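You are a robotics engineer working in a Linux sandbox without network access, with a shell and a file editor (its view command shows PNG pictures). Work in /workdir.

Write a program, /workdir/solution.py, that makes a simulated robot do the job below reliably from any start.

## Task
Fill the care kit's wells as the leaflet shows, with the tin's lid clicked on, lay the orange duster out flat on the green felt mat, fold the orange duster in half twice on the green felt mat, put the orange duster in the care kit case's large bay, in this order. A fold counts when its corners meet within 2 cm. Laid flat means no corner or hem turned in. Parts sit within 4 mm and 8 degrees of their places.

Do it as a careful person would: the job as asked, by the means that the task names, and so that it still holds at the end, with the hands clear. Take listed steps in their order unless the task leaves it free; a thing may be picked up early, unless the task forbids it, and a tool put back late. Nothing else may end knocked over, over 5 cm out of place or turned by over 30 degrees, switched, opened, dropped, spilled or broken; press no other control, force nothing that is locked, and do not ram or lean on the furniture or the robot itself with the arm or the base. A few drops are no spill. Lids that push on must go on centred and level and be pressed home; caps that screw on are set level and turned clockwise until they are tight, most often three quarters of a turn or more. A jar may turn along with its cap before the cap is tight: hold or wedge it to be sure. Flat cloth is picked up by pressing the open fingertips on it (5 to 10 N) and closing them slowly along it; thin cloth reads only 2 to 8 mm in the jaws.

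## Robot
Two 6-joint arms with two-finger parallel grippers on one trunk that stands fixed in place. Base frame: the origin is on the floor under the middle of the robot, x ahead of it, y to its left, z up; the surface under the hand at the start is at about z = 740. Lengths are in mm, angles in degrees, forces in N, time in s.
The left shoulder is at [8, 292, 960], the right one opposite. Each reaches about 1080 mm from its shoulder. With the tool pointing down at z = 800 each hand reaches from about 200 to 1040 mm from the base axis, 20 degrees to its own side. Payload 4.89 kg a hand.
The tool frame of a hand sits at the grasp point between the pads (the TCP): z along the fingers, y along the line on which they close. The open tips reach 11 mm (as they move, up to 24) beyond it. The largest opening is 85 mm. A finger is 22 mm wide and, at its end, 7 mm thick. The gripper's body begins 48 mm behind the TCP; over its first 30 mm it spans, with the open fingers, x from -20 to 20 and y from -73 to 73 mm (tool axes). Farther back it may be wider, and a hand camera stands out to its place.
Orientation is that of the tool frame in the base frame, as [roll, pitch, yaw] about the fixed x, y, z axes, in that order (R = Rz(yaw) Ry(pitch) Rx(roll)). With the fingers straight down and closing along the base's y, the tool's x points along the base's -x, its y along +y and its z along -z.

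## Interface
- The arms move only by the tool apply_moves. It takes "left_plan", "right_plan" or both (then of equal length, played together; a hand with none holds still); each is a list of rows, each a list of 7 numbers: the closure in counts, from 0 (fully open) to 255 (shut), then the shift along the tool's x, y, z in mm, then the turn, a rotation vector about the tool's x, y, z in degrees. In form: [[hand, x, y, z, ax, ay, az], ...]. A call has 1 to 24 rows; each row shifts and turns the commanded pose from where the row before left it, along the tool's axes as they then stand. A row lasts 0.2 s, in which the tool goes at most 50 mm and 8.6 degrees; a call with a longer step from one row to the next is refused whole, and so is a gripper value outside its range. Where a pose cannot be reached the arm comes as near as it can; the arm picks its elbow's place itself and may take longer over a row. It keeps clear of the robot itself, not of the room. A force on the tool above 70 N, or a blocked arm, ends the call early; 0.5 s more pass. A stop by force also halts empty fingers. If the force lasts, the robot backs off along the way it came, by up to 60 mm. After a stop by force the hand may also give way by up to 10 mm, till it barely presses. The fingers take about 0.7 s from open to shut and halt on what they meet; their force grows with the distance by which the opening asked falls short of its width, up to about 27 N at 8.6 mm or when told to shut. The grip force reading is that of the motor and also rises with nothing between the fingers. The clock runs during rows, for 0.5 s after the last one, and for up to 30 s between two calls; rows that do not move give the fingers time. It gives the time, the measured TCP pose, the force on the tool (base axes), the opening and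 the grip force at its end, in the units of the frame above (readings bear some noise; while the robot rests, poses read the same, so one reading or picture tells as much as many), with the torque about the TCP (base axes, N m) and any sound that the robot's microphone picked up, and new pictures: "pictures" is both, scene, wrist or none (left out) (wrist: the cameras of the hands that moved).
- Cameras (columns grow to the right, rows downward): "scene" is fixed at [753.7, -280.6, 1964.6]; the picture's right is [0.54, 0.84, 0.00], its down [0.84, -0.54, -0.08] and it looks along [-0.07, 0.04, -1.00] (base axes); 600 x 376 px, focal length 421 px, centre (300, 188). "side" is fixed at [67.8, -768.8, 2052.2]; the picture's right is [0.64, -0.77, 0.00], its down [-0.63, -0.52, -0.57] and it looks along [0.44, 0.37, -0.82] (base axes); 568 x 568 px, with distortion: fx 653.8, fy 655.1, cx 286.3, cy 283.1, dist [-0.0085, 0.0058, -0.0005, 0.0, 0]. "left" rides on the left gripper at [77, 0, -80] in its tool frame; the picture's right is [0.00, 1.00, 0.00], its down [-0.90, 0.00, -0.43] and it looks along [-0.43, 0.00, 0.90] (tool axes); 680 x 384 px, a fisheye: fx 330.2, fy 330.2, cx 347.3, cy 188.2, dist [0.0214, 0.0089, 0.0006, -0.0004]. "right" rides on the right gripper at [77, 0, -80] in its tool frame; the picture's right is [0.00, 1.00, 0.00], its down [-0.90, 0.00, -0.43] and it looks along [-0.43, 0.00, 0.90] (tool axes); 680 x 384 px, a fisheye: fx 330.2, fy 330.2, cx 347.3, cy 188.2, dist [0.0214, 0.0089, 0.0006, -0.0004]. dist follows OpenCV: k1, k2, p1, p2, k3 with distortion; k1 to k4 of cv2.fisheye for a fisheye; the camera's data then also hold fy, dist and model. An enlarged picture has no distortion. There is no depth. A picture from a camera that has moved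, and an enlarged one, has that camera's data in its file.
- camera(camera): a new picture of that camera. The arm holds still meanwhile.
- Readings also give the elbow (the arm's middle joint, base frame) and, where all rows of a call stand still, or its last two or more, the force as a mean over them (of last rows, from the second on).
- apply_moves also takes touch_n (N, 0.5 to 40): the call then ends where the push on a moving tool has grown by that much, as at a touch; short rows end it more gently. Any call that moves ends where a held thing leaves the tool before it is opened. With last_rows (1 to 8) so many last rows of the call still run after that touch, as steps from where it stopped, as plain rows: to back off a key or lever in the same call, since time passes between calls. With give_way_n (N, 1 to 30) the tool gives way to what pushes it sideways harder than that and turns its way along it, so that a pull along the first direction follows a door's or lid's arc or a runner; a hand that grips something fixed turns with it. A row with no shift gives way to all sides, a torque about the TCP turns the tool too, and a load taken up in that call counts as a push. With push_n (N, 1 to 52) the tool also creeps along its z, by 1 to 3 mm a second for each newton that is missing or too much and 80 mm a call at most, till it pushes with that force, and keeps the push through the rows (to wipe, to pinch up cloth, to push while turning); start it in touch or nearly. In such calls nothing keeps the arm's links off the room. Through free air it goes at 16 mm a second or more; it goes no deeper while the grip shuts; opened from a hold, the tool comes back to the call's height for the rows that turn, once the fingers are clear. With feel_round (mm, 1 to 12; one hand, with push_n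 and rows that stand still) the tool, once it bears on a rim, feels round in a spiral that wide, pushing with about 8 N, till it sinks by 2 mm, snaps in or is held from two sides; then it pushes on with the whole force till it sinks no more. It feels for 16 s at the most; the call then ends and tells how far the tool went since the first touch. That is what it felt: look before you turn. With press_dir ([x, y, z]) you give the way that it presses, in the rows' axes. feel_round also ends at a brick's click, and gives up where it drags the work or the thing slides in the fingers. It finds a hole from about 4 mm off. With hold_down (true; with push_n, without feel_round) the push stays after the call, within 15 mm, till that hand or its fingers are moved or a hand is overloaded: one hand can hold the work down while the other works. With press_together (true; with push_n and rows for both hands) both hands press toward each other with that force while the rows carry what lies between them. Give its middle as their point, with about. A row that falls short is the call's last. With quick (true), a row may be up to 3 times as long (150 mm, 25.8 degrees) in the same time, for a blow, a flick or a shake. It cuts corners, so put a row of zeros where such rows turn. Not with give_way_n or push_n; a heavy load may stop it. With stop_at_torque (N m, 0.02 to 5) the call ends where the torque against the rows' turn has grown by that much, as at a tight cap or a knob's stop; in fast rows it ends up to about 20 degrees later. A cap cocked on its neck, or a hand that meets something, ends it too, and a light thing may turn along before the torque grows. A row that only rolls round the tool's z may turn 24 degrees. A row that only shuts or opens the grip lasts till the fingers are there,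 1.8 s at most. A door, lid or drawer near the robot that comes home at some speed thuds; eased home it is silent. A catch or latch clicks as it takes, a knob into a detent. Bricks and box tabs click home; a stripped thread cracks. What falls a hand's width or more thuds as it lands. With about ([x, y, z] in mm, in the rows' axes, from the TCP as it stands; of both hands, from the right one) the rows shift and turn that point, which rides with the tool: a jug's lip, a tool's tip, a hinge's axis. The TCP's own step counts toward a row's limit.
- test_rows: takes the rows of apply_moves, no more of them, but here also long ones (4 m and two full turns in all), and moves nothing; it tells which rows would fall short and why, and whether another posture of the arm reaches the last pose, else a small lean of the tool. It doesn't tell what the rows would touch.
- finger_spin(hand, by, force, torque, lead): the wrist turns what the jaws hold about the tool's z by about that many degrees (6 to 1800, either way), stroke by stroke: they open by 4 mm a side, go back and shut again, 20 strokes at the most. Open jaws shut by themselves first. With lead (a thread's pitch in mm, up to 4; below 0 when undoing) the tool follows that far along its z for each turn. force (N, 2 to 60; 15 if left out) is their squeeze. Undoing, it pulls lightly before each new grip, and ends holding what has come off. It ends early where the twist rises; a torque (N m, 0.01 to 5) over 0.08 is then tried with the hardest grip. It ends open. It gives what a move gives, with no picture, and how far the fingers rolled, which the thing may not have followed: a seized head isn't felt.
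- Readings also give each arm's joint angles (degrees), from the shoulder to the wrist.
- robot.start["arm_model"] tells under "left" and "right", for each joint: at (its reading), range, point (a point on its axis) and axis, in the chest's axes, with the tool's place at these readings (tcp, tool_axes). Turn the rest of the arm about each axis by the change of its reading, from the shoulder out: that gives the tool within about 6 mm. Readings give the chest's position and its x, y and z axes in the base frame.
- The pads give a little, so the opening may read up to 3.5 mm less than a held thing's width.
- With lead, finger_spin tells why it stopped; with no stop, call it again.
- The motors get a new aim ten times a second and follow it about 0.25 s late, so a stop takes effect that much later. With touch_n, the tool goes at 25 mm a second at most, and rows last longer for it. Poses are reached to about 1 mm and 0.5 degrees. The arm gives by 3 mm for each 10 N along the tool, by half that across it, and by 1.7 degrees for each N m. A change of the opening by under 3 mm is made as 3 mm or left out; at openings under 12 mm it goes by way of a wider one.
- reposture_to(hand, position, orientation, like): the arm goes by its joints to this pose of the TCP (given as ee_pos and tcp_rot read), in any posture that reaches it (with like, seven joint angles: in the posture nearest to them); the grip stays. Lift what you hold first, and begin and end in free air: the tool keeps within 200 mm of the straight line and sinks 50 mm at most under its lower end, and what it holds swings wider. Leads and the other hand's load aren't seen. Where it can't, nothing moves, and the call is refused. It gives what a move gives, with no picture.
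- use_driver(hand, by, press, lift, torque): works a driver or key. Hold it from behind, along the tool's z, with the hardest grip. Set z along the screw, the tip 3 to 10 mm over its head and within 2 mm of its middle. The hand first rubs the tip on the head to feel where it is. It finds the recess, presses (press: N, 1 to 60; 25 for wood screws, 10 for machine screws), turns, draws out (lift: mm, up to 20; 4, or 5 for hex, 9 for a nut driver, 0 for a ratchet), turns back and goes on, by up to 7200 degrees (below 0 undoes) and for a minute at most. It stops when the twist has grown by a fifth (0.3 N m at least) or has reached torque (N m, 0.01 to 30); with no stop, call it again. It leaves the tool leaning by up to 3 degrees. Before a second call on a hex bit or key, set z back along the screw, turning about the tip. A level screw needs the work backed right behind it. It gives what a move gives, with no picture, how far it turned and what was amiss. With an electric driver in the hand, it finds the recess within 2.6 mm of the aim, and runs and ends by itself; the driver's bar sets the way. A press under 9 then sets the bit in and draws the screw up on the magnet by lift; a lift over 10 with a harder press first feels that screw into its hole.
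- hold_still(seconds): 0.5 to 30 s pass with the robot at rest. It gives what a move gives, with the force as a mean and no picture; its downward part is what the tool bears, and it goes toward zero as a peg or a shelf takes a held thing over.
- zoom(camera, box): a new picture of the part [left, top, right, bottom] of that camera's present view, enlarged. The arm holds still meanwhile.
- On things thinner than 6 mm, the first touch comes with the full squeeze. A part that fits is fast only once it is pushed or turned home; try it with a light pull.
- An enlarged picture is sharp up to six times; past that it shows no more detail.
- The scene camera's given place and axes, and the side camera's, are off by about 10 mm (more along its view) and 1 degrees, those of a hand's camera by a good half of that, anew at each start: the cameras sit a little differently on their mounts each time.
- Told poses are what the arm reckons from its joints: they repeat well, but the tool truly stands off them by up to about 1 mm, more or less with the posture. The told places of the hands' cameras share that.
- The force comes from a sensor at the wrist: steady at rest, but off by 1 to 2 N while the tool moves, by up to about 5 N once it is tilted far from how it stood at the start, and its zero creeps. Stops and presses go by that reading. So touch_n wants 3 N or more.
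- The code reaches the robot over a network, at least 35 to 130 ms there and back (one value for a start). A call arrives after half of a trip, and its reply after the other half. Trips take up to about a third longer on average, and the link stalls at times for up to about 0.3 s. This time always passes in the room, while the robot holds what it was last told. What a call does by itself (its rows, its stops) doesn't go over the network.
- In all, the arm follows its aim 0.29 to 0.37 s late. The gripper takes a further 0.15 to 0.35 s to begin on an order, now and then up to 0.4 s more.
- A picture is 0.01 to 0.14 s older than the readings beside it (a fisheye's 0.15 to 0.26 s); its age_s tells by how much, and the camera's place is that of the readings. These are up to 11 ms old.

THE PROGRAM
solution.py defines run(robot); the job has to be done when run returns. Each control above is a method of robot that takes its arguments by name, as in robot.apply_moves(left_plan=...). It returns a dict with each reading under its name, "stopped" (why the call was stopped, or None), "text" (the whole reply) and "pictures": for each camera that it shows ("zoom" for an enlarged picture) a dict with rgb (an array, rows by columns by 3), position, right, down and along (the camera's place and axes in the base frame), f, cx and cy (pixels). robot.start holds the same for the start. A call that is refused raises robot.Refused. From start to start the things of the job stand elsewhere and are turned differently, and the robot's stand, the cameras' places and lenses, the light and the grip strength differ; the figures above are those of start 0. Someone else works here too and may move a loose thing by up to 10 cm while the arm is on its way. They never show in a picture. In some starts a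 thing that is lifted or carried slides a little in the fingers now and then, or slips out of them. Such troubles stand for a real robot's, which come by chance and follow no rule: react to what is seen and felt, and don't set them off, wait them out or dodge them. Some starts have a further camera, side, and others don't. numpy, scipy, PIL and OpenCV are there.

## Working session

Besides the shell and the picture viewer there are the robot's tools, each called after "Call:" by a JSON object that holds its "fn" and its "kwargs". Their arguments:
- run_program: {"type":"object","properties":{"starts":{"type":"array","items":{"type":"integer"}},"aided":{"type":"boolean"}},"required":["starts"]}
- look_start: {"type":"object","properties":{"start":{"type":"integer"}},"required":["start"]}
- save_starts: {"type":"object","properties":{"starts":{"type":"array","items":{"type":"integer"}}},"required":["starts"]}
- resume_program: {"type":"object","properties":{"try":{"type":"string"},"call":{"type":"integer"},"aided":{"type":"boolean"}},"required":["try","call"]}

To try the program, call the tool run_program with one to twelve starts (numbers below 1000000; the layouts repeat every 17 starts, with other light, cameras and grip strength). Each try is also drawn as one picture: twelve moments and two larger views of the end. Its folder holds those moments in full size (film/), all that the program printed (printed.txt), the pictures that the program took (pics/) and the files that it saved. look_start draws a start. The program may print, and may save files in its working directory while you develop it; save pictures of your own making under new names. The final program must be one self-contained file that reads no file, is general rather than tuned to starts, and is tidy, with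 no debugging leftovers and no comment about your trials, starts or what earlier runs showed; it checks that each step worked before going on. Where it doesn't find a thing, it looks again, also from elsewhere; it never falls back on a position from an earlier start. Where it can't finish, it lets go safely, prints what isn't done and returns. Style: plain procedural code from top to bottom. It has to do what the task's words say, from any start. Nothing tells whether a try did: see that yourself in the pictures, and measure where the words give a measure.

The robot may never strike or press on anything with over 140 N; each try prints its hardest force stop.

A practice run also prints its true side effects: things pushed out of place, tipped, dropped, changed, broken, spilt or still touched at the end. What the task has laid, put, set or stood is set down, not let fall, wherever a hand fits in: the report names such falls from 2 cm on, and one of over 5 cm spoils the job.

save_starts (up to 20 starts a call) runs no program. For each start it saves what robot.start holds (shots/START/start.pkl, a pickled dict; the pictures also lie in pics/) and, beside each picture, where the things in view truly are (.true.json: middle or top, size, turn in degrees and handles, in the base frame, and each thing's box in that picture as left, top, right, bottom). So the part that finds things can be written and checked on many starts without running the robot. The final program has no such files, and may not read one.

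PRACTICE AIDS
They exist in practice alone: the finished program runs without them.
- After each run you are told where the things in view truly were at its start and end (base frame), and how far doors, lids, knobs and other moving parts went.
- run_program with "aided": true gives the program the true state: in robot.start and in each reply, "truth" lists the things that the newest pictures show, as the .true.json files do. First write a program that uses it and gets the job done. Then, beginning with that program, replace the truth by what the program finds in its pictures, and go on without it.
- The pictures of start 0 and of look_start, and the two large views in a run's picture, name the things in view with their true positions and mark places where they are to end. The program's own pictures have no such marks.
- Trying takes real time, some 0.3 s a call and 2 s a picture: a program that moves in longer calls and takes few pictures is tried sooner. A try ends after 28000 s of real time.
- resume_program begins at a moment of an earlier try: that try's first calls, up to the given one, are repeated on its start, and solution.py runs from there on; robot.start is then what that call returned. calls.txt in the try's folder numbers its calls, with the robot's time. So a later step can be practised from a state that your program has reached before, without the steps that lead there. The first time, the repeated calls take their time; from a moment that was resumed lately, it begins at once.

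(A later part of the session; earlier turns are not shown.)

```bash
cd /workdir/dev; cat p7_flat.py; cat dbg.py; cat p2_camera.py
```

```text
# ---------------------------------------------------------------- laying the duster flat

DUSTER, CELL, STEP = 270.0, 1.5, 3.0


def redness(picture):
    rgb = colours(picture)
    return (rgb[..., 0] - rgb[..., 1]) / (rgb.sum(-1) + 0.15)


def outline_of(pictures, z=745.0):
    """The duster's outline, counter-clockwise at even steps, and how creased it is just inside each point."""
    cells = grid(beside_mat(0, 30, z), (255, 300), CELL)
    views = [top_view([picture], cells, redness) for picture in pictures]
    red = np.min([np.where(seen, value, 2) for value, seen in views], 0)
    least = np.where(in_case(cells, 25) | ~on_table(cells, 4), 0.165, 0.06)
    labels, count = ndimage.label(ndimage.binary_opening((red > least) & (red < 2) & on_table(cells, -15), iterations=2))
    if not count:
        return None
    covered = ndimage.binary_fill_holes(labels == 1 + np.argmax(np.bincount(labels.ravel())[1:]))
    border = max(cv2.findContours(covered.astype(np.uint8), cv2.RETR_EXTERNAL, cv2.CHAIN_APPROX_NONE)[0], key=len)[:, 0]
    points = ndimage.gaussian_filter1d(cells[border[:, 1], border[:, 0]], 1, axis=0, mode="wrap")
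    points = points if area(points) > 0 else points[::-1]
    along = np.concatenate([[0], np.cumsum(np.linalg.norm(np.diff(points, axis=0), axis=1))])
    points = np.column_stack([np.interp(np.arange(0, along[-1], STEP), along, column) for column in points.T])
    shade = [top_view([picture], cells, lambda picture: np.log(colours(picture)[..., 0] + 0.05))[0] for picture in pictures]
    inner = ndimage.binary_erosion(covered, iterations=4)
    slope = np.max([ndimage.gaussian_gradient_magnitude(one, 1) * ndimage.binary_erosion(seen, iterations=4)
                    for one, (_, seen) in zip(shade, views)], 0)
    creased = cv2.blur(np.clip(slope / 0.02 - 0.5, 0, 1) * inner, (41, 41)) / (cv2.blur(1.0 * inner, (41, 41)) + 1e-3)
    W['dbg'] = (cells, covered, slope, inner)
    return points, sample(creased.astype(np.float32), ((points - cells[0, 0]) / CELL)[:, 1::-1])


def area(points):
    return np.cross(points, np.roll(points, -1, 0))[:, 2].sum() / 2


def view_duster():
    """Looks down on the mat with both hands. Returns the duster's outline and its creases."""
    for hand in HANDS:
        rise(hand) if pair_of_hands()[1] > 300 else None
    if pair_of_hands()[1] <= 300:
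        middle, span = pair_of_hands()
        points = {hand: at_height(middle + (pose(hand)[0] - middle) * max(1, 240 / span), CRUISE) for hand in HANDS}
        glide({hand: [(point, reaching(hand, point, yaw_of(hand)))] for hand, point in points.items()}, within=25)
    W["grip"].update(left=0.0, right=0.0)
    for ahead, left in ((-125, 0), (-60, 60), (-170, -40)):
        points = {hand: beside_mat(ahead, left + SIDE[hand] * 115, 1050) for hand in HANDS}
        glide({hand: [(point, reaching(hand, point, 0))] for hand, point in points.items()}, rest=1)
        pictures = [take(hand) for hand in HANDS]
        found = outline_of(pictures)
        if found is not None and area(found[0]) > 6000:
            show(pictures, *found)
            return found
    raise Unfinished("the duster isn't found")


def directions(vectors):
    return vectors / np.maximum(np.linalg.norm(vectors, axis=-1, keepdims=True), 1e-9)


def bends(outline, leg):
    """The inner angle at each point of the outline, over legs of so many steps, and the direction that halves it."""
    back, ahead = (directions(np.roll(outline, steps, 0) - outline) for steps in (leg, -leg))
    angle = np.degrees(np.arctan2(np.cross(ahead, back)[:, 2], np.sum(ahead * back, 1))) % 360
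    return angle, np.cross(UP, directions(ahead - back))


def pinch_places(outline, creased):
    """For each point of the outline: how much it looks like a corner of one layer, where to pinch it, and the yaw."""
    angle, inward = bends(outline, 14)
    merit = (1 - np.minimum(creased, 0.7)) / (1 + ((angle - 90) / 26) ** 2) / (1 + ((bends(outline, 6)[0] - 95) / 35) ** 2)
    spots = outline + inward * np.clip(12 + 21 / np.tan(np.radians(angle[:, None] / 2)), 12, 46)
    return merit, spots, np.degrees(np.arctan2(inward[:, 1], inward[:, 0]))


def hindrance(spots):
    """What speaks against pinching at these spots: the mat's edge, the table's, the case, or a miss there before."""
    missed = sum(np.linalg.norm((spots - miss)[..., :2], axis=-1) < 25 for miss in W["missed"])
    return -0.3 * ~on_mat(spots, -5) - 5 * ~on_table(spots, 24) - 5 * in_case(spots, 35) - missed


def reachable_yaw(hand, spot, yaw, later=0.0):
    """The yaw nearest to this one, either way round, at which the hand can pinch here and later turn by so much."""
    middle = azimuth(hand, spot)
    for change in (0, 180, -180, 15, -15, 30, -30):
        turned = middle + wrap(yaw - middle) + change
        if max(abs(turned - middle), abs(turned + later - middle)) < 160 and pinch_pose(hand, spot, turned):
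            return turned
    return None


def pair_grips(spots, yaw, pitches):
    """The grips of two hands at these spots, closing along the heading yaw; None where the arms can't take them."""
    grips, room = {}, np.linalg.norm(spots[0] - spots[1])
    for hand, spot, pitch in zip(HANDS, spots, pitches):
        grips[hand] = (spot, yaw - 90 * SIDE[hand], pitch)
        found = pinch_pose(hand, *grips[hand])
        if found is None or abs(grips[hand][1] - azimuth(hand, found[0])) > 172:
            return None
        room += 200 * np.sin(np.radians(found[2]))
    return grips if room > 150 else None


def best_hem(outline, creased):
    """The straight stretch of the outline that is most like a whole hem: its merit, its inward direction and the grips."""
    corners, count, choices = pinch_places(outline, creased)[0], len(outline), []
    inner = np.tan(np.radians(np.clip(bends(outline, 14)[0], 45, 89.9)))
    inset = np.round(np.clip(13 + 45 / inner, 13, 42) / STEP).astype(int)
    for steps in range(48, min(104, count // 2)):
        indices = (np.arange(count)[:, None] + np.arange(steps + 1)) % count
        first, last = indices[:, 0], indices[:, -1]
        chord = outline[last] - outline
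        astray = np.abs(np.cross(directions(chord)[:, None], outline[indices] - outline[:, None])[..., 2]).max(1)
        inward = np.cross(UP, directions(outline[indices[:, -9]] - outline[indices[:, 8]]))
        spots = outline[np.column_stack([first + inset, last - inset[last]]) % count] + 31 * inward[:, None]
        merit = (corners + corners[last] - astray / 50 - creased[indices].mean(1) + hindrance(spots).sum(1)
                 - np.minimum(np.abs(np.linalg.norm(chord, axis=1) - 266) / 90, 0.6))
        fit = np.linalg.norm(spots[:, 1] - spots[:, 0], axis=1) > 90
        choices += [(merit[index], inward[index], spots[index]) for index in np.flatnonzero(fit)]
    for merit, inward, spots in sorted(choices, key=lambda choice: -choice[0])[:800]:
        for ordered in (spots, spots[::-1]):
            line = ordered[0] - ordered[1]
            yaw = wrap(bearing(line) - 90)
            grips = abs(yaw) < 97 and pair_grips(ordered, yaw, [12 * (np.linalg.norm(line) < 160)] * 2)
            if grips:
                return merit, inward, grips
    return -9, None, None


def over_mat(*ways):
    return [(beside_mat(ahead, 35, z), 0, 0) for ahead, z in ways]


def bring_back(hands):
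    """Draws the duster onto the mat and lets it go there, after a move that was cut short."""
    note("BRING BACK")
    lift(hands, 1060 - W["aim"][hands[0]][0][2])
    for ahead, z in ((-150, 1060), (60, 790)):
        points = {hand: beside_mat(ahead, 35 + 80 * SIDE[hand] * (len(hands) - 1), z) for hand in hands}
        glide({hand: [(point, reaching(hand, point, yaw_of(hand)))] for hand, point in points.items()}, within=25)
    let_go(hands)


def lay_by_hem(inward, grips):
    """Lifts the duster by a hem, pulls that taut, and draws each face over the mat in turn, which opens the other hem.

    Then it lets the held hem hang over the table's edge and slides the duster in, which opens that one too."""
    if not pinch(grips, {hand: inward for hand in HANDS}):
        W["missed"] += [grip[0] for grip in grips.values()]
        return let_go(HANDS)
    yaw, span = grips["left"][1] + 90, pair_of_hands()[1]
    middle = at_height(link_hands(yaw), 860) + 40 * inward
    ways = [(middle, yaw, 0), (at_height((middle + beside_mat(-100, 35, 0)) / 2, 1020), 0.7 * yaw, 0), *over_mat((-110, 1060))]
    if together(ways, step=35):
        return bring_back(HANDS)
    glide({hand: [(W["aim"][hand][0] + SIDE[hand] * vec(0, 330 - span, 0) / 2, W["aim"][hand][1])] for hand in HANDS},
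          step=4, touch_n=3.5)
    taut = pair_of_hands()[1] - 6
    W["link"] = {hand: (vec(0, SIDE[hand] * taut / 2, 0), W["link"][hand][1]) for hand in HANDS}
    note("stretch", yaw, inward @ heading(yaw), span, taut)
    for ways in (over_mat((-265, 1060), (-265, 880)), over_mat((-200, 870), (100, 880), (170, 960), (180, 1040), (180, 1040)),
                 over_mat((-50, 810), (-200, 785), (-255, 770))):
        if together(ways, step=35):
            return bring_back(HANDS)
    let_go(HANDS)
    outline = view_duster()[0]
    slide(outline, vec(W["mat"][0] + 95 - np.percentile(outline[:, 0], 85), 0, 0))


def slide(outline, travel):
    """Presses on the duster's two leading corners and slides it along the mat."""
    course = 90 * np.round(bearing(travel) / 90)
    outward = [heading(course + turn) for turn in (45, -45)]
    spots = [outline[np.argmax(outline @ way)] - 30 * way for way in outward]
    line = spots[0] - spots[1]
    if np.linalg.norm(line) < 130:
        return
    poses = {}
    for hand, spot in zip(HANDS, spots if line @ (-0.5, 1, 0) > 0 else spots[::-1]):
        W["grip"][hand] = counts(12)
        axes = max((leant(hand, at_height(end, 775), down(0), 32) for end in (spot, spot + travel)), key=lean_of)
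        point = at_height(spot, MAT_TOP + 2 + 11 * np.sin(np.radians(lean_of(axes)))) - tip_length(12) * axes[:, 2]
        poses[hand] = [(point + up * UP, axes) for up in (90, 14)]
    if not glide(poses, within=10):
        touch_down(HANDS)
        glide({hand: [W["aim"][hand], (W["aim"][hand][0] + travel, W["aim"][hand][1])] for hand in HANDS}, step=10, push_n=5)
        note("slid", travel, force("left"), force("right"), pose("left")[0] - W["mat"], pose("right")[0] - W["mat"])
    lift(HANDS, 70, step=25)


def lay_by_corner(outline, creased):
    """Lifts the duster by its likeliest corner, so that it falls out of its folds, and draws it over the mat."""
    merits, spots, yaws = pinch_places(outline, creased)
    ways = [beside_mat(*way) for way in ((-265, 170, 1110), (-265, 170, 830), (-190, 125, 795), (55, -25, 785), (65, -30, 770))]
    hands = HANDS if np.linalg.norm((ways[0] - W["base"]["left"])[:2]) < 400 else HANDS[::-1]
    for index, hand in itertools.product(np.argsort(-merits - hindrance(spots)), hands):
        spot, yaw = spots[index], reachable_yaw(hand, spots[index], yaws[index])
        if yaw is not None:
            break
    note("corner", hand, merits[index])
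    park(other(hand), spot)
    if not pinch({hand: (spot, yaw, 0)}):
        W["missed"].append(spot)
        return let_go([hand])
    inward, middle = heading(yaws[index]), azimuth(hand, W["mat"])
    course = middle + np.clip(wrap(-30 + yaw - yaws[index] - middle), -140, 140)
    if (sweep(hand, [at_height(spot + 30 * inward, 880), at_height(spot + 40 * inward, 1110)], yaw, step=35)
            or sweep(hand, ways[:1], course, rest=2) or sweep(hand, ways[1:], course, step=35)):
        return bring_back([hand])
    let_go([hand])


def fit_corners(outline):
    """The corners of the four-sided figure that fits the outline, and how far the outline strays from it."""
    box = cv2.boxPoints(cv2.minAreaRect(outline[:, :2].astype(np.float32)))
    corners = np.column_stack([box, np.full(4, outline[0, 2])])
    corners = corners if area(corners) > 0 else corners[::-1]
    for _ in range(3):
        sides = directions(np.roll(corners, -1, 0) - corners)
        offsets = np.cross(sides[:, None], outline - corners[:, None])[..., 2]
        lines = []
        for side in range(4):
            own = outline[np.abs(offsets).argmin(0) == side, :2]
            if len(own) < 5:
                return corners, 99.0
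            dx, dy, x, y = cv2.fitLine(own.astype(np.float32), cv2.DIST_HUBER, 2, 0.01, 0.01).ravel()
            lines.append(np.cross((x, y, 1), (x + dx, y + dy, 1)))
        crossings = np.cross(np.roll(lines, 1, 0), lines)
        corners[:, :2] = crossings[:, :2] / (crossings[:, 2:] + 1e-9)
    missing = np.linalg.norm(outline - corners[:, None], axis=2).min(1)
    return corners, max(np.abs(offsets).min(0).max(), missing.max())


def side_lengths(corners):
    return np.linalg.norm(np.roll(corners, -1, 0) - corners, axis=1)


def lay_flat():
    """Works the duster till it lies open on the mat. Returns its corners."""
    W["missed"], shares = [], []
    for _ in range(ROUNDS):
        outline, creased = view_duster()
        corners, astray = fit_corners(outline)
        share, missed = area(outline) / DUSTER ** 2, len(W["missed"])
        note("flat?", share, side_lengths(corners), astray)
        if astray < 11 and side_lengths(corners).min() > DUSTER - 14:
            if on_mat(corners, 2).all():
                return corners
            slide(outline, (beside_mat(-35, 25, 0) - corners.mean(0)) * (1, 1, 0))
            continue
        merit, inward, grips = best_hem(outline, creased)
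        note("hem", merit)
        stuck = len(shares) > 2 and share < min(max(shares[:-2]) + 0.03, 0.6)
        if share > 0.3 and merit > -0.9 and not stuck and (shares or share > 0.45):
            lay_by_hem(inward, grips)
            shares.append(share)
        else:
            lay_by_corner(outline, creased)
            shares = [0.0]
        W["missed"] = W["missed"] if len(W["missed"]) > missed else []
    view_duster()
    raise Unfinished("the duster doesn't come to lie flat")


# ---- debug helpers
import time, pickle, json
from PIL import Image
T0=time.time()
LOG=open('log.txt','w')
def log(*a): print(*a,file=LOG,flush=True)
class Spy:
    def __init__(s,robot): s.r=robot; s.start=robot.start; s.Refused=robot.Refused; s.n=0; keep(robot.start)
    def __getattr__(s,name):
        f=getattr(s.r,name)
        def g(**k):
            r=f(**k); s.n+=1; keep(r); return r
        return g
def truth(name): return W['truth'][name]
def keep(r):
    for t in r.get('truth') or []: W.setdefault('truth',{})[t['name']]=t
def dbegin(robot):
    if 'arm_model' not in robot.start: robot.start['arm_model']=pickle.load(open('/workdir/shots/0/start.pkl','rb'))['arm_model']
    begin(Spy(robot))
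    W['wide']={c:dict(p,camera=c) for c,p in robot.start['pictures'].items() if c not in HANDS and c!='zoom'}
def save(tag,im):
    W['nsave']=W.get('nsave',0)+1
    Image.fromarray(im).save(f"d{W['nsave']:02d}_{tag}.png")
def enlarge(camera, centre, half):
    whole = W["wide"][camera]
    pixels = project(whole, grid(centre, half, 2 * half).reshape(-1, 3))
    rows, columns = whole["rgb"].shape[:2]
    low, high = np.maximum(pixels.min(0), 0), np.minimum(pixels.max(0), (columns, rows))
    return take(camera, [*low, *high])
def snap(cam,tag,box=None):
    p=take(cam,box); save(tag,p['rgb']); return p
def topview(tag,cam='scene',half=260):
    c=np.array(truth('green felt mat')['top'])
    p=enlarge(cam,c,half)
    if cam!='scene': save(tag,p['rgb']); return p
    im=sample(p['rgb'],project(p,grid(c,half,1.25)))[::-1,::-1].copy()
    t=truth('orange duster')
    for i,k in enumerate(t['own_corners']):
        q=on_level(p,project(p,k),c[2])
        u,v=(half-(q[1]-c[1]))/1.25,(half-(q[0]-c[0]))/1.25
        cv2.putText(im,str(i),(int(u)-4,int(v)+4),0,0.4,(0,0,255),1)
    save(tag,im); return p
def st(tag=''):
    r=W['reply']
    log(f"[{time.time()-T0:.0f}s/{r['clock']} #{W['robot'].n}] {tag}", (r['stopped'] or '')[:60], *[f"{h[0]}: {np.round(pose(h)[0],1)} gap {gap(h)} F {force(h)}" for h in HANDS])
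def cl(tag=''):
    t=truth('orange duster'); c=np.array(t['own_corners'])
    log('   cloth',tag,c.astype(int).tolist(),'open',t['lies_open'],'top',t['top_z'],'sides',np.round(np.linalg.norm(c-np.roll(c,-1,0),axis=1)))
    return c
FULL=dict(tin='beeswax tin',lid='beeswax tin lid',brush='buffing brush',slicker='edge slicker',eraser='suede eraser',dauber='wool dauber',dye='leather dye bottle',oil='leather oil bottle')
np.set_printoptions(suppress=True,linewidth=200,precision=1)
def note(tag,*a):
    o=[]
    for x in a:
        if isinstance(x,dict): save(tag.replace(' ','')+('_'+a[0][:8] if isinstance(a[0],str) else ''),x['rgb']); W.setdefault('keep',[]).append((tag,str(a[0])[:9],{k:v for k,v in x.items() if k not in('likeness','evidence','fingers')},{k:W.get(k) for k in('case','hold','mount','gain','mat')},list(W['filled']),pose(x['camera']) if x['camera'] in HANDS else None))
        elif isinstance(x,np.ndarray) and x.ndim==3 and x.dtype==np.uint8: save(tag.replace(' ',''),x)
        else: o.append(round(float(x),2) if isinstance(x,(float,np.floating)) else x)
    r=W['reply']; t=W.get('truth',{}).get(FULL.get(a[0]) if a and isinstance(a[0],str) else None)
    log(f"[{time.time()-T0:.0f}/{r['clock']:.0f} #{W['robot'].n}]",tag,*o,'|',(r['stopped'] or '')[:50],'| gap',gap('left'),gap('right'),*(['| true',t['centre'],t['yaw'],t['tilt']] if t and tag in('survey','inspect','hover','filled','hold','close','LOST','fallen','picked fallen') else []))
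def show(pictures,outline,creased):
    cells,covered,slope,inner=W['dbg']
    im=top_view(pictures,cells,lambda p:p['rgb'][...,0])[0]
    rgb=np.dstack([top_view(pictures,cells,lambda p:colours(p)[...,k])[0] for k in range(3)])
    im=np.clip(rgb*255,0,255).astype(np.uint8).copy()
    def px(p): q=(np.array(p,float)-cells[0,0])/CELL; return (int(round(q[1])),int(round(q[0])))
    W.setdefault('missed',[]); m=pinch_places(outline,creased)[0]
    hm,side,grips=best_hem(outline,creased)
    for spot,yaw,_ in (grips or {}).values(): cv2.line(im,px(spot+22*heading(yaw+90)),px(spot-22*heading(yaw+90)),(0,255,255),2)
    for p,c in zip(outline,creased): cv2.circle(im,px(p),0,(255,255,255))
    t=W.get('truth',{}).get('orange duster')
    if t:
        for k in t['own_corners']: cv2.circle(im,px(k),3,(0,0,255),1)
    im=im[::-1,::-1].copy()
    for i in range(len(m)):
        if m[i]>0.15 and m[i]>=m[np.arange(i-8,i+9)%len(m)].max():
            u,v=px(outline[i]); cv2.putText(im,f'{m[i]:.1f}',(im.shape[1]-u,im.shape[0]-v),0,0.45,(255,255,0),1)
    if t: cv2.putText(im,f"{t['lies_open']} a{area(outline)/270**2:.2f} h{hm:.1f} e{fit_corners(outline)[1]:.0f}",(5,330),0,0.6,(255,255,255),2)
    if W.get('offline'): return im
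    save('top',im)
    W.setdefault('views',[]).append(dict(pictures=[{k:v for k,v in p.items() if k not in('likeness','evidence','fingers')} for p in pictures],truth=t,W={k:W.get(k) for k in('case','mount','gain','mat')}))
    pickle.dump(W['views'],open('views.pkl','wb'))
    if t: cl()
def cl(tag=''):
    t=truth('orange duster'); c=np.array(t['own_corners'])
    log('   cloth',tag,(c-W['mat']).astype(int).tolist(),'open',t['lies_open'],'top',t['top_z']-742,'sides',np.round(np.linalg.norm(c-np.roll(c,-1,0),axis=1)),'diag',np.round(np.linalg.norm(c[:2]-c[2:],axis=1)))
    return c


# ---------------------------------------------------------------- cameras

CAMERA_PLACE = vec(77, 0, -80)
CAMERA_AXES = np.array([[0, -0.903, -0.43], [1, 0, 0], [0, -0.43, 0.903]])


def take(camera, box=None):
    """A new picture, or an enlarged part of the camera's view."""
    if box is None:
        picture = W["robot"].camera(camera=camera)["pictures"][camera]
    else:
        picture = W["robot"].zoom(camera=camera, box=[int(round(side)) for side in box])["pictures"]["zoom"]
    return dict(picture, camera=camera, gap=gap(camera) if camera in HANDS else None)


def frame(picture, mount=None):
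    """The camera's place and axes (as columns), corrected by what is known of its mount."""
    if mount is None:
        mount = W["mount"].get(picture["camera"], np.zeros(6))
    axes = np.column_stack([picture["right"], picture["down"], picture["along"]])
    return picture["position"] + axes @ mount[:3], axes @ Rotation.from_rotvec(mount[3:], degrees=True).as_matrix()


def lens(picture, radius):
    """Distorted radius for a ray's angle off the axis (fisheye) or its tangent (other lenses)."""
    k = picture.get("dist")
    if k is None:
        return radius
    r2 = radius * radius
    if picture["model"] == "fisheye":
        return radius * (1 + r2 * (k[0] + r2 * (k[1] + r2 * (k[2] + r2 * k[3]))))
    return radius * (1 + r2 * (k[0] + r2 * (k[1] + r2 * k[4])))


def project(picture, points, mount=None):
    """Pixel positions of points given in the base frame."""
    place, axes = frame(picture, mount)
    local = (np.asarray(points, float) - place) @ axes
    across = np.maximum(np.hypot(local[..., 0], local[..., 1]), 1e-9)
    if picture.get("model") == "fisheye":
        radius = np.arctan2(across, local[..., 2])
    else:
        radius = np.minimum(across / np.maximum(local[..., 2], 1e-3), 3.0)
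    scale = lens(picture, radius) / across
    return np.stack([picture["cx"] + picture["f"] * scale * local[..., 0],
                     picture["cy"] + picture.get("fy", picture["f"]) * scale * local[..., 1]], -1)


def rays(picture, pixels):
    """The camera's place and the unit directions in which it sees these pixels."""
    place, axes = frame(picture)
    pixels = np.asarray(pixels, float)
    x = (pixels[..., 0] - picture["cx"]) / picture["f"]
    y = (pixels[..., 1] - picture["cy"]) / picture.get("fy", picture["f"])
    seen = np.maximum(np.hypot(x, y), 1e-9)
    radius = seen.copy()
    for _ in range(6):
        radius = radius * seen / lens(picture, radius)
    angle = radius if picture.get("model") == "fisheye" else np.arctan(radius)
    local = np.stack([np.sin(angle) * x / seen, np.sin(angle) * y / seen, np.cos(angle)], -1)
    return place, local @ axes.T


def on_level(picture, pixels, z):
    place, directions = rays(picture, pixels)
    return place + directions * ((z - place[2]) / np.minimum(directions[..., 2:], -1e-3))


def grid(centre, half, cell):
    """Level points around the centre; rows run along x and columns along y."""
    half = np.broadcast_to(half, 2)
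    x, y = (np.arange(-h, h + cell / 2, cell) for h in half)
    return np.stack(np.broadcast_arrays(centre[0] + x[:, None], centre[1] + y[None, :], centre[2]), -1)


def sample(image, pixels):
    """The image's values at any array of pixel positions."""
    flat = pixels.reshape(-1, 2).astype(np.float32)
    table = np.vstack([flat, np.zeros((256 - len(flat) % 256, 2), np.float32)]).reshape(-1, 256, 2)
    values = cv2.remap(image, table, None, cv2.INTER_LINEAR, borderMode=cv2.BORDER_REPLICATE)
    return values.reshape(-1, *image.shape[2:])[:len(flat)].reshape(*pixels.shape[:-1], *image.shape[2:])


def in_view(picture, pixels):
    """Which pixels lie in the picture and clear of the hand's own fingers."""
    rows, columns = picture["rgb"].shape[:2]
    u, v = pixels[..., 0], pixels[..., 1]
    inside = (u > 2) & (u < columns - 3) & (v > 2) & (v < rows - 3)
    return inside & (sample(fingers(picture), pixels) == 0)


def fingers(picture):
    if "fingers" not in picture:
        plain = picture.get("model") != "fisheye"
        picture["fingers"] = np.zeros(picture["rgb"].shape[:2], np.uint8) if plain else finger_mask(picture)
    return picture["fingers"]


def finger_mask(picture):
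    """The part of a hand's picture that its fingers and the lens's rim may cover."""
    rows, columns = picture["rgb"].shape[:2]
    mask = np.zeros((rows, columns), np.uint8)
    place, axes = frame(picture, np.zeros(6))
    tool = axes @ CAMERA_AXES.T
    tcp = place - tool @ CAMERA_PLACE
    inner, tip = picture["gap"] / 2, tip_length(picture["gap"])
    for side in (-1, 1):
        for (y0, y1), (z0, z1), x in (((inner, inner + 8), (tip, tip - 40), 11),
                                      ((inner + 6, inner + 14), (tip - 18, tip - 45), 11),
                                      ((inner + 4, max(inner + 32, 55)), (tip - 44, -70), 19)):
            block = [(a, side * b, c) for a in (-x, x) for b in (y0, y1) for c in (z0, z1)]
            outline = cv2.convexHull(project(picture, tcp + np.array(block) @ tool.T).astype(np.int32))
            cv2.fillConvexPoly(mask, outline, 255)
    mask[rows - 8:] = 255
    v, u = np.mgrid[:rows, :columns]
    mask[np.hypot(u - picture["cx"], v - picture["cy"]) > 1.08 * picture["f"]] = 255
    return cv2.dilate(mask, np.ones((7, 7) if picture["camera"] in W["mount"] else (41, 41), np.uint8))
```

```bash
cd /workdir/dev; cat p5_kit.py; cat x10.py; cat brief; cat rows.py
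```

```text
# ---------------------------------------------------------------- getting to know the table

SIDE = {"left": 1, "right": -1}
CRUISE = 900.0


def beside_mat(ahead, left, z):
    return at_height(W["mat"] + (ahead, left, 0), z)


def look(hand, point, yaw=0.0, pitch=0.0):
    go(hand, point, yaw, pitch, rest=1)
    return take(hand)


def rise(hand, z=CRUISE):
    point = W["aim"][hand][0]
    if point[2] < z - 1:
        go(hand, at_height(point, z))


def park(hand, busy=None):
    """Takes a hand off to its own side, well away from the place where the other one will be busy."""
    aside = 420 if busy is None else max(420, SIDE[hand] * (busy - W["mat"])[1] + 330)
    point = vec(min(W["mat"][0] - 130, 640), W["mat"][1] + SIDE[hand] * aside, 960)
    if np.linalg.norm(point - W["aim"][hand][0]) > 10:
        rise(hand)
        go(hand, point, 0)


def calibrate(hand):
    """Looks at the mat from four sides and fits the hand camera's mount to it."""
    for attempt in range(3):
        back = 40 * attempt
        pictures = [look(hand, beside_mat(ahead - back, SIDE[hand] * aside, z), SIDE[hand] * yaw)
                    for ahead, aside, z, yaw in ((-70, 20, 1060, 0), (-60, 110, 960, 80), (-110, 120, 900, 0),
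                                                 (-60, 110, 960, -80))]
        balance(hand, pictures)
        if fit_outlines([("mat", picture) for picture in pictures], (36, 14, 5, 3), remount=True) > 0.35:
            return pictures
    raise Unfinished(f"the {hand} camera doesn't make out the mat's edges")


def find_mat(robot):
    pictures = [dict(picture, camera=camera, gap=85) for camera, picture in robot.start["pictures"].items()]
    for left in (300, 0, -300, None):
        middle = search_mat(pictures)
        if middle is not None:
            W["mat"], W["mat place"] = middle, vec(*middle, 0)
            return
        if left is not None:
            glide({hand: [(vec(560, left + SIDE[hand] * 250, 1100), down(0))] for hand in HANDS}, rest=1)
            pictures = [take(camera) for camera in ("scene", *HANDS)]
    raise Unfinished("the green mat isn't found")


def case_point(x, y, z):
    return placed(W["case"], (x, y, z))


def nearest_yaw(hand, point, yaw, period=180.0):
    """Of the yaws that close the fingers along the same line, the one that is easiest on the wrist."""
    middle = azimuth(hand, point)
    return middle + wrap(yaw - middle, period)


def fit_case(picture, holding=None):
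    """Fits the case's place to a picture of the right hand. Tells whether the fit is good."""
    before = W["case"]
    parts = seated_parts() + ([(holding, *in_hand("right"))] if holding else [])
    share = fit_outlines([("case", behind(picture, parts))], (14, 6, 3, 2))
    note("case", share, W["case"] - before)
    return share > 0.42


def find_case(holding=None):
    """Searches the table to the right of the mat for the case, and fits its place closely."""
    pictures = []
    for ahead, left in ((-30, -340), (-110, -250), (-110, -480), (-110, 0)):
        pictures.append(look("right", beside_mat(ahead, left, 1040)))
        place = search_case(pictures)
        if place is not None:
            W["case"] = place
            fit_case(pictures[-1], holding)
            if fit_case(look_into_case(0), holding):
                return
    raise Unfinished("the case isn't found")


def look_into_case(turn):
    point = case_point(0, INSERT[1], 140)
    return look("right", point, nearest_yaw("right", point, W["case"][3], 90) + turn)


def duster_cells(pictures, z=750.0, cell=4.0):
    """The level cells round the mat, and which of them the duster covers."""
    cells = grid(beside_mat(-20, 60, z), (260, 400), cell)
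    orange = top_view(pictures, cells, lambda picture: evidence(picture, "duster") > 0)[0] > 0.5
    labels, count = ndimage.label(ndimage.binary_opening(orange & on_table(cells, -15), iterations=2))
    if not count:
        return cells, labels > 0
    return cells, ndimage.binary_fill_holes(labels == 1 + np.argmax(np.bincount(labels.ravel())[1:]))


def survey():
    """Looks over the table with the left hand; notes where the duster and the loose parts are."""
    park("right")
    rise("left")
    pictures = [look("left", beside_mat(ahead, left, 950)) for ahead, left in
                ((-110, 60), (-130, 200), (-10, 280), (-130, 380), (-30, 480))]
    cells, covered = duster_cells(pictures)
    W["duster"] = cells[covered]
    W["parts"], W["survey"] = {}, pictures
    for name in SHAPES:
        if name not in W["filled"]:
            score, foot, axes = search_part(name, pictures, beside_mat(-20, 200, TABLE), (210, 400))
            note("survey", name, score, foot)
            if score > -0.05:
                W["parts"][name] = (foot, axes)


# ---------------------------------------------------------------- picking up and setting down

# Where each part is gripped: its width there, and the height of the fingertips over its foot.
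GRIPS = {"tin": (52, 15.5), "lid": (52, 1.2), "brush": (31, 17), "slicker": (22, 16.5), "eraser": (18, 17),
         "dauber": (26.5, 12.6), "dye": (27, 28), "oil": (32, 32)}


def body(name, foot, axes):
    return foot + skeleton(name).reshape(-1, 3) @ axes.T


def seated_parts():
    return [(name, seat(name)[0], spin(UP, seat(name)[1])) for name in W["filled"]]


def obstacles(without=None):
    """Points on the leaflet, the case and the parts, which the gripper has to keep clear of."""
    leaflet = [beside_mat(85 + 0.73 * up, left, TABLE + up) for up in range(0, 270, 10) for left in range(200, 640, 10)]
    loose = [body(name, *place) for name, place in W["parts"].items() if name != without]
    rim = placed(W["case"], rectangle(CASE, RIM, 8)[0])
    return np.vstack([leaflet, rim, *loose, *(body(*part) for part in seated_parts())])


def clearance(tips, yaw, opening, points):
    """The least level distance from these points to an upright gripper with its fingertips at this place."""
    ahead, aside, up = ((points - tips) @ spin(UP, yaw)).T
    blocks = ((-3, -11, 11, opening / 2 + 8), (16, -13, 13, opening / 2 + 16), (38, -20, 20, opening / 2 + 34),
              (72, -45, 45, 60), (72, -105, 0, 25))
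    return min(np.hypot(np.maximum(0, np.maximum(back - ahead, ahead - front)),
                        np.maximum(0, np.abs(aside) - half))[up > level].min(initial=99)
               for level, back, front, half in blocks)


def grip_yaw(hand, name):
    """The yaw at which the hand best takes a part, and the room that it then has."""
    foot, axes = W["parts"][name]
    width, height = GRIPS[name]
    points = np.vstack([obstacles(name), W["duster"]])
    middle = azimuth(hand, foot)
    yaws = middle + (np.arange(-150, 151, 10) if is_round(name) else wrap(bearing(axes[:, 0]) - middle + vec(0, 180)))
    rooms = [clearance(foot + height * UP, yaw, width + 12, points) for yaw in yaws]
    best = np.argmax([min(room, 15) - abs(yaw - middle) / 30 - 50 * (abs(yaw - middle) > 165)
                      for yaw, room in zip(yaws, rooms)])
    return yaws[best], rooms[best]


def inspect(hand, name):
    """Looks closely at a part where it was last seen, and follows it if it has moved. Tells whether it is there."""
    for _ in range(3):
        foot = W["parts"][name][0]
        picture = look(hand, at_height(foot, 865), grip_yaw(hand, name)[0])
        score, place, axes = search_part(name, [picture], foot, 130)
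        score, place, axes = fit_part(name, [picture], place, axes, sliding(name), 1, 0.1)
        note("inspect", name, score, place)
        if score < 0.05:
            return False
        W["parts"][name] = (place, axes)
        if np.linalg.norm(place - foot) < 20 and abs(grip_yaw(hand, name)[0] - yaw_of(hand)) < 40:
            return True
    return False


def held(hand):
    return -9 < gap(hand) - W["width"] < 4


def in_hand(hand):
    """The foot and the axes of the part that this hand holds."""
    point, axes = pose(hand)
    return point + axes @ W["hold"][0], axes @ W["hold"][1]


def hold_at(foot, yaw):
    """The pose of the hand, at this yaw, that holds the part over this foot point and as upright as it can."""
    axes = W["hold"][1].T
    axes = spin(unit(np.cross(axes[:, 2], -UP)), max(0, lean_of(axes) - 60)) @ axes
    axes = spin(UP, yaw + 90 - bearing(axes[:, 1])) @ axes
    return foot - axes @ W["hold"][0], axes


def pick(hand, name):
    """Grips a part that has just been inspected, and lifts it. Tells whether the hand holds it."""
    foot, axes = W["parts"][name]
    width, height = GRIPS[name]
    yaw, room = grip_yaw(hand, name)
    W["grip"][hand] = counts(width + 12 + np.clip(room - 4, 0, 10))
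    glide({hand: [(at_height(foot, 865), down(yaw)), (foot + (SHAPES[name][-1][2] + 38) * UP, down(yaw))]}, rest=1)
    score, place, axes = fit_part(name, [take(hand)], foot, axes, sliding(name), 1, 0.1)
    note("close", name, score, place - foot, place)
    if score < -0.1 or np.linalg.norm(place - foot) > 4:
        return False
    point = place + (height + tip_length(width)) * UP
    if not move(hand, point, step=5, touch_n=5, rest=1):
        move(hand, point + point - pose(hand)[0])
        set_jaws(hand, 0, 2)
        on_side = name == "slicker" and abs(gap(hand) - SHAPES[name][-1][2]) < 2
        if on_side or -5 < gap(hand) - width < 4:
            offset = down(yaw).T @ (place - pose(hand)[0]) * (1, 0, 1)
            rolled = down(0) @ spin((1, 0, 0), 90 * on_side)
            W["hold"], W["width"] = (offset + on_side * (vec(0, 0, -11) - 14 * rolled[:, 2]), rolled), gap(hand)
            note("picked", name, hand, room, offset)
            del W["parts"][name]
            return True
        set_jaws(hand, width + 16)
    note("missed", name)
    return False


def detour(hand, name, start, goal):
    """A point on the way such that the part passes over few other things, and never off the table."""
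    wells = placed(W["case"], grid(vec(*INSERT[:2], 0), INSERT[2:], 10.0).reshape(-1, 3))
    things = cKDTree(np.vstack([obstacles(), W["duster"], wells])[:, :2])
    vias = [(start + goal) / 2, *(via for via in grid((start + goal) / 2, 320, 40.0).reshape(-1, 3)
                                  if on_table(via, 40) and slack(hand, at_height(via, 890), down(0)) > 12)]

    def cost(via):
        total = 0.0
        for first, last in ((start, via), (via, goal)):
            points = np.linspace(first, last, 30)
            over = things.query(points[:, :2])[0] < SHAPES[name][0][3] + 8
            total += np.linalg.norm(last - first) * (1 + np.mean(5 * over + 20 * ~on_table(points, 25)))
        return total

    return min(vias, key=cost)


def carry(hand, name, foot, yaw):
    """Takes the held part up, across and to a place above this foot point. Tells whether it's still held."""
    start, goal = (at_height(point, 835) for point in (in_hand(hand)[0], foot))
    point, axes = W["aim"][hand]
    first, last = (at_height(point, hold_at(goal, yaw)[0][2]), axes), hold_at(goal, yaw)
    via = detour(hand, name, start, goal)
    halfway = (first[0] + last[0] - start - goal) / 2 + via
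    if not glide({hand: [first, (halfway, last[1] if lean_of(axes) > 5 else down((yaw_of(hand) + yaw) / 2)), last]}, step=30):
        if held(hand):
            return True
    note("LOST", name, hand, pose(hand)[0], take(hand))
    if not held(hand):
        W["lost"] = (name, pose(hand)[0])
    return held(hand)


def relay_spot():
    """The roomiest free place on the mat that both hands reach."""
    cells = grid(W["mat"], MAT_HALF - 50, 15.0).reshape(-1, 3)
    cells = np.array([cell for cell in cells if min(slack(hand, at_height(cell, 890), down(0)) for hand in HANDS) > 12])
    points = np.vstack([obstacles(), W["duster"]])
    rooms = np.array([np.linalg.norm((points - cell)[:, :2], axis=1).min() for cell in cells])
    return cells[np.argmax(np.minimum(rooms, 95) + 0.05 * (cells[:, 1] - cells[:, 0]))]


def set_down(hand, name):
    """Stands the held part on a free place from where the right hand can take it."""
    spot = relay_spot()
    yaw = azimuth(hand, spot)
    if not carry(hand, name, spot, yaw):
        return
    move(hand, *hold_at(spot + (16 if lean_of(W["aim"][hand][1]) < 5 else 45) * UP, yaw))
    move(hand, *hold_at(spot - 6 * UP, yaw), step=1.5, touch_n=4)
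    note("set down", name, in_hand(hand)[0] - spot)
    set_jaws(hand, W["width"] + 18)
    shift(hand, -45 * W["aim"][hand][1][:, 2])
    W["parts"][name] = (spot, spin(UP, yaw))


def stands_level(name):
    foot, axes = W["parts"][name]
    rim = foot + skeleton(name)[0] @ axes.T
    return on_mat(rim, -3).all() or not on_mat(rim, 3).any()


def pick_fallen(hand, name, foot, axes):
    """Grips a part that leans or lies, with the hand tipped so that it can stand the part up. Tells whether it holds it."""
    across = unit(np.cross(axes[:, 2], UP)) if is_round(name) else axes[:, 1]
    if abs(across[2]) > 0.6:
        across = axes[:, 0] if name == "eraser" else axes[:, 2]
    forward = unit(np.cross(across, UP))
    tipped = np.degrees(np.arctan2(axes[:, 2] @ forward, axes[2, 2])) if abs(across @ axes[:, 2]) < 0.5 else 0.0
    pitch = np.clip(abs(tipped) - 35, 0, 58)
    yaw = bearing(forward * np.sign(tipped)) if pitch else nearest_yaw(hand, foot, bearing(forward))
    tool = down(yaw, -pitch)
    shape = body(name, foot, axes)
    middle = foot + axes[:, 2] * min(SHAPES[name][-1][2] / 2, 30 if name != "dauber" else 14)
    tips = middle + 9 * tool[:, 2]
    tips[2] = max(tips[2], shape[:, 2].min() + 1.5 + 11 * np.sin(np.radians(pitch)))
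    width = np.ptp(shape @ tool[:, 1])
    point = tips - tip_length(width) * tool[:, 2]
    W["grip"][hand] = counts(width + 20)
    glide({hand: [(at_height(point - 50 * tool[:, 2], 880), tool), (point - 50 * tool[:, 2], tool)]})
    move(hand, point, step=4, touch_n=5)
    if not -6 < set_jaws(hand, 0, 2) - width < 4:
        set_jaws(hand, width + 20)
        shift(hand, -50 * tool[:, 2])
        return False
    point, tool = pose(hand)
    W["hold"], W["width"] = (tool.T @ (foot - point), tool.T @ axes), gap(hand)
    note("picked fallen", name, tipped, pitch, width)
    return True


def recover(name, near):
    """Finds a part that has slipped out of the fingers or tipped over, and stands it on a free place."""
    hand = "right" if slack("right", at_height(near, 960), down(0)) > 40 or in_case(near, 100) else "left"
    park(other(hand), near)
    W["grip"][hand] = 0.0
    rise(hand)
    for z, half, turns in ((1000, 260, (0,)), (890, 50, (-100, 0, 100))):
        point = at_height(near, z)
        point[0] = min(point[0], W["mat"][0] + (160 if point[1] < W["mat"][1] + 100 else 60))
        pictures = [behind(look(hand, point, azimuth(hand, point) + turn), seated_parts()) for turn in turns]
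        score, foot, axes = search_fallen(name, pictures, near, half)
        note("fallen", name, score, foot, axes[:, 2], pictures[-1])
        near = foot + axes[:, 2] * SHAPES[name][-1][2] / 2
        if score < -0.2:
            return
    if axes[2, 2] > 0.99:
        W["parts"][name] = (foot, spin(UP, bearing(axes[:, 0])))
        if in_case(foot) and pick(hand, name):
            set_down(hand, name)
    elif pick_fallen(hand, name, foot, axes):
        set_down(hand, name)


def uncover_parts():
    """Finds the loose parts; if one is missing or the duster lies against one, the duster is moved first."""
    survey()
    rims = [foot + skeleton(name)[0] @ axes.T for name, (foot, axes) in W["parts"].items()]
    room = min([np.linalg.norm((W["duster"][:, None] - rim)[..., :2], axis=2).min(initial=99) for rim in rims] + [99])
    note("room", room, len(W["parts"]))
    if len(W["duster"]) and (room < 16 or len(W["parts"]) + len(W["filled"]) < len(SHAPES)):
        move_duster_aside()
        survey()


def hand_for(name):
    return "right" if slack("right", at_height(W["parts"][name][0], 890), down(0)) > 10 else "left"


def in_the_way(name):
    """The part that has to be moved before the gripper fits round this one; the part itself if there is none."""
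    yaw, room = grip_yaw(hand_for(name), name)
    tips = W["parts"][name][0] + GRIPS[name][1] * UP
    near = [neighbour for neighbour, place in W["parts"].items()
            if neighbour != name and clearance(tips, yaw, GRIPS[name][0] + 12, body(neighbour, *place)) < 5]
    return max(near, key=lambda neighbour: grip_yaw(hand_for(neighbour), neighbour)[1], default=name)


def fetch(wanted):
    """Gets a part upright into the right hand, by way of the left one where that is needed."""
    for _ in range(12):
        if "lost" in W:
            recover(*W.pop("lost"))
            continue
        if wanted not in W["parts"]:
            uncover_parts()
        if wanted not in W["parts"]:
            W["lost"] = (wanted, search_fallen(wanted, W["survey"], beside_mat(-20, 200, TABLE), (210, 400))[1])
            continue
        name = in_the_way(wanted)
        hand = hand_for(name)
        park(other(hand), W["parts"][name][0])
        W["grip"][hand] = 0.0
        rise(hand, 865)
        if not inspect(hand, name):
            W["lost"] = (name, W["parts"].pop(name)[0])
            continue
        direct = hand == "right" and name == wanted and stands_level(name)
        if pick(hand, name):
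            if direct and in_hand(hand)[1][2, 2] > 0.9:
                return
            set_down(hand, name)
    raise Unfinished(f"the {wanted} can't be picked up")


# ---------------------------------------------------------------- filling the wells

def seat(name):
    """Where a part's foot belongs, and the yaw at which the hand puts it there."""
    x, y = WELLS["tin" if name == "lid" else name][:2]
    point = case_point(x, y, FLOOR + (23 + W["tin"] if name == "lid" else 0))
    return point, nearest_yaw("right", point, W["case"][3] + (90 if name == "eraser" else 0))


def press(hand, newtons, rows=8, **options):
    play({hand: [W["aim"][hand]] * rows}, push_n=newtons, **options)


def hover(name):
    """Brings the held part over its place, and makes sure that the case is still there."""
    for _ in range(3):
        foot, yaw = seat(name)
        if not carry("right", name, foot, yaw):
            return False
        move("right", *hold_at(foot + 40 * UP, yaw), rest=1)
        if not fit_case(take("right"), name):
            rise("right")
            find_case(name)
        if np.linalg.norm(seat(name)[0] - foot) < 5:
            return True
    return False


def poise(foot, yaw):
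    """Brings the held part to this foot point from above, correcting the arm's error on the way."""
    move("right", *hold_at(foot + 6 * UP, yaw), rest=1)
    shift("right", (foot - in_hand("right")[0]) * (1, 1, 0) - 6 * UP)


def insert(name):
    """Lowers the held part into its well, trying round about till it goes in. Tells whether it did."""
    foot, yaw = seat(name)
    yaw = yaw_of("right") + wrap(yaw - yaw_of("right"), 180)
    mouth = foot[2] + FOAM - FLOOR
    offsets = sorted(itertools.product(np.arange(-4.2, 4.3, 1.4), (0, -1.2, 1.2, -2.4, 2.4)),
                     key=lambda offset: np.hypot(offset[0], 1.6 * offset[1]))
    for offset in offsets[:21]:
        poise(at_height(foot + spin(UP, yaw) @ (*offset, 0), mouth + 8), yaw)
        shift("right", -14 * UP, step=1.5, touch_n=4)
        note("lowered", name, np.round(offset, 1), in_hand("right")[0] - foot)
        if not held("right"):
            W["lost"] = (name, foot)
            return False
        if in_hand("right")[0][2] < mouth - 4.5:
            lowest = max(foot[2] - 1, mouth + 1 - GRIPS[name][1])
            shift("right", (lowest - in_hand("right")[0][2]) * UP, step=2, touch_n=8)
            return True
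        shift("right", 8 * UP)
    return False


def close_tin():
    """Sets the held lid on the tin and presses it. Tells whether it went down over the rim."""
    foot, yaw = seat("lid")
    poise(foot + 14 * UP, yaw_of("right") + wrap(yaw - yaw_of("right"), 180))
    shift("right", -17 * UP, step=1.5, touch_n=4)
    note("lowered", "lid", in_hand("right")[0] - foot, W["clicks"])
    if in_hand("right")[0][2] > foot[2] + 3.5:
        press("right", 20, feel_round=4)
    press("right", 25)
    note("ended", "lid", in_hand("right")[0] - foot, W["clicks"])
    return W["clicks"] > 0 or in_hand("right")[0][2] < foot[2] + 3


def standing_proud(name):
    """Presses on a part's top with the shut fingers. Returns how much higher it is than when it sits home."""
    top = seat(name)[0] + (SHAPES[name][-1][2] + tip_length(0)) * UP
    move("right", top + 22 * UP)
    set_jaws("right", 0)
    move("right", top - 3 * UP, step=2, touch_n=4)
    if name == "lid" or pose("right")[0][2] > top[2] + 4:
        press("right", 35 if name == "lid" else 8)
    excess = pose("right")[0][2] - top[2]
    note("proud", name, excess, W["clicks"])
    rise("right", 865)
    return excess


def fill(name):
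    """Puts a part in its place in the kit, and feels whether it sits home."""
    for _ in range(4):
        fetch(name)
        if not hover(name):
            continue
        if close_tin() if name == "lid" else insert(name):
            set_jaws("right", GRIPS[name][0] + 6)
            excess = standing_proud(name)
            if abs(excess) < 5.5 and (name != "lid" or W["clicks"]):
                W["tin"] = excess + 0.5 if name == "tin" else W["tin"]
                W["filled"].append(name)
                return
            W["parts"][name] = (seat(name)[0] + excess * UP, spin(UP, seat(name)[1]))
            if not pick("right", name):
                W["lost"] = (name, W["parts"].pop(name)[0])
        if "lost" not in W:
            set_down("right", name)
    raise Unfinished(f"the {name} doesn't go into its place")
def run(robot):
    dbegin(robot)
    try:
        find_mat(robot); park('right'); calibrate('left'); park('left')
        pictures=calibrate('right'); find_case()
        q=fit_outlines([('mat',p) for p in pictures]+[('case',look_into_case(t)) for t in (0,-90,90)],(7,4,2,2),True)
        note('case',q,W['case'],truth('care kit case')['centre'],truth('care kit case')['yaw'])
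        for name in SHAPES: fill(name)
    except Unfinished as e: log('UNFINISHED',e)
    finally: pickle.dump(W.get('keep'),open('keep.pkl','wb'))
#!/bin/bash
for d in "$@"; do echo "== $d"; grep -E "corner|pinch|stretch|blocked|drawn|fold|UNFIN|Error" runs/$d/log.txt | sed -E "s/^\[[^]]*\] //; s/\| stopped[^|]*\|?/|/; s/\|[ ]*\|? ?gap/g/; s/[(),']//g; s/\.0//g; s/ g 8[45][.0-9]* 8[45][.0-9]*//; s/right/R/g; s/left/L/g; s/pinch //; s/ (2[3-8])\]/]/g" | cut -c1-90| paste -sd';' | cut -c1-1100; done
import sys,glob
from PIL import Image, ImageDraw
out,h,pat=sys.argv[1],int(sys.argv[2]),sys.argv[3]
rows=[]
for d in sys.argv[4:]:
    r=[]
    for f in sorted(sum([glob.glob(f'{d}/{p}') for p in pat.split(',')],[])):
        im=Image.open(f).convert('RGB'); im=im.resize((im.width*h//im.height,h),Image.LANCZOS)
        ImageDraw.Draw(im).text((3,3),d.split('/')[-1]+' '+f.split('/')[-1][:-4],fill=(255,0,255)); r.append(im)
    cur=[];w=0
    for im in r:
        if w+im.width>2040: rows.append(cur);cur=[];w=0
        cur.append(im);w+=im.width
    if cur: rows.append(cur)
M=Image.new('RGB',(max(sum(i.width for i in r) for r in rows),h*len(rows)))
for j,r in enumerate(rows):
    x=0
    for im in r: M.paste(im,(x,j*h)); x+=im.width
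M.save(out)
```

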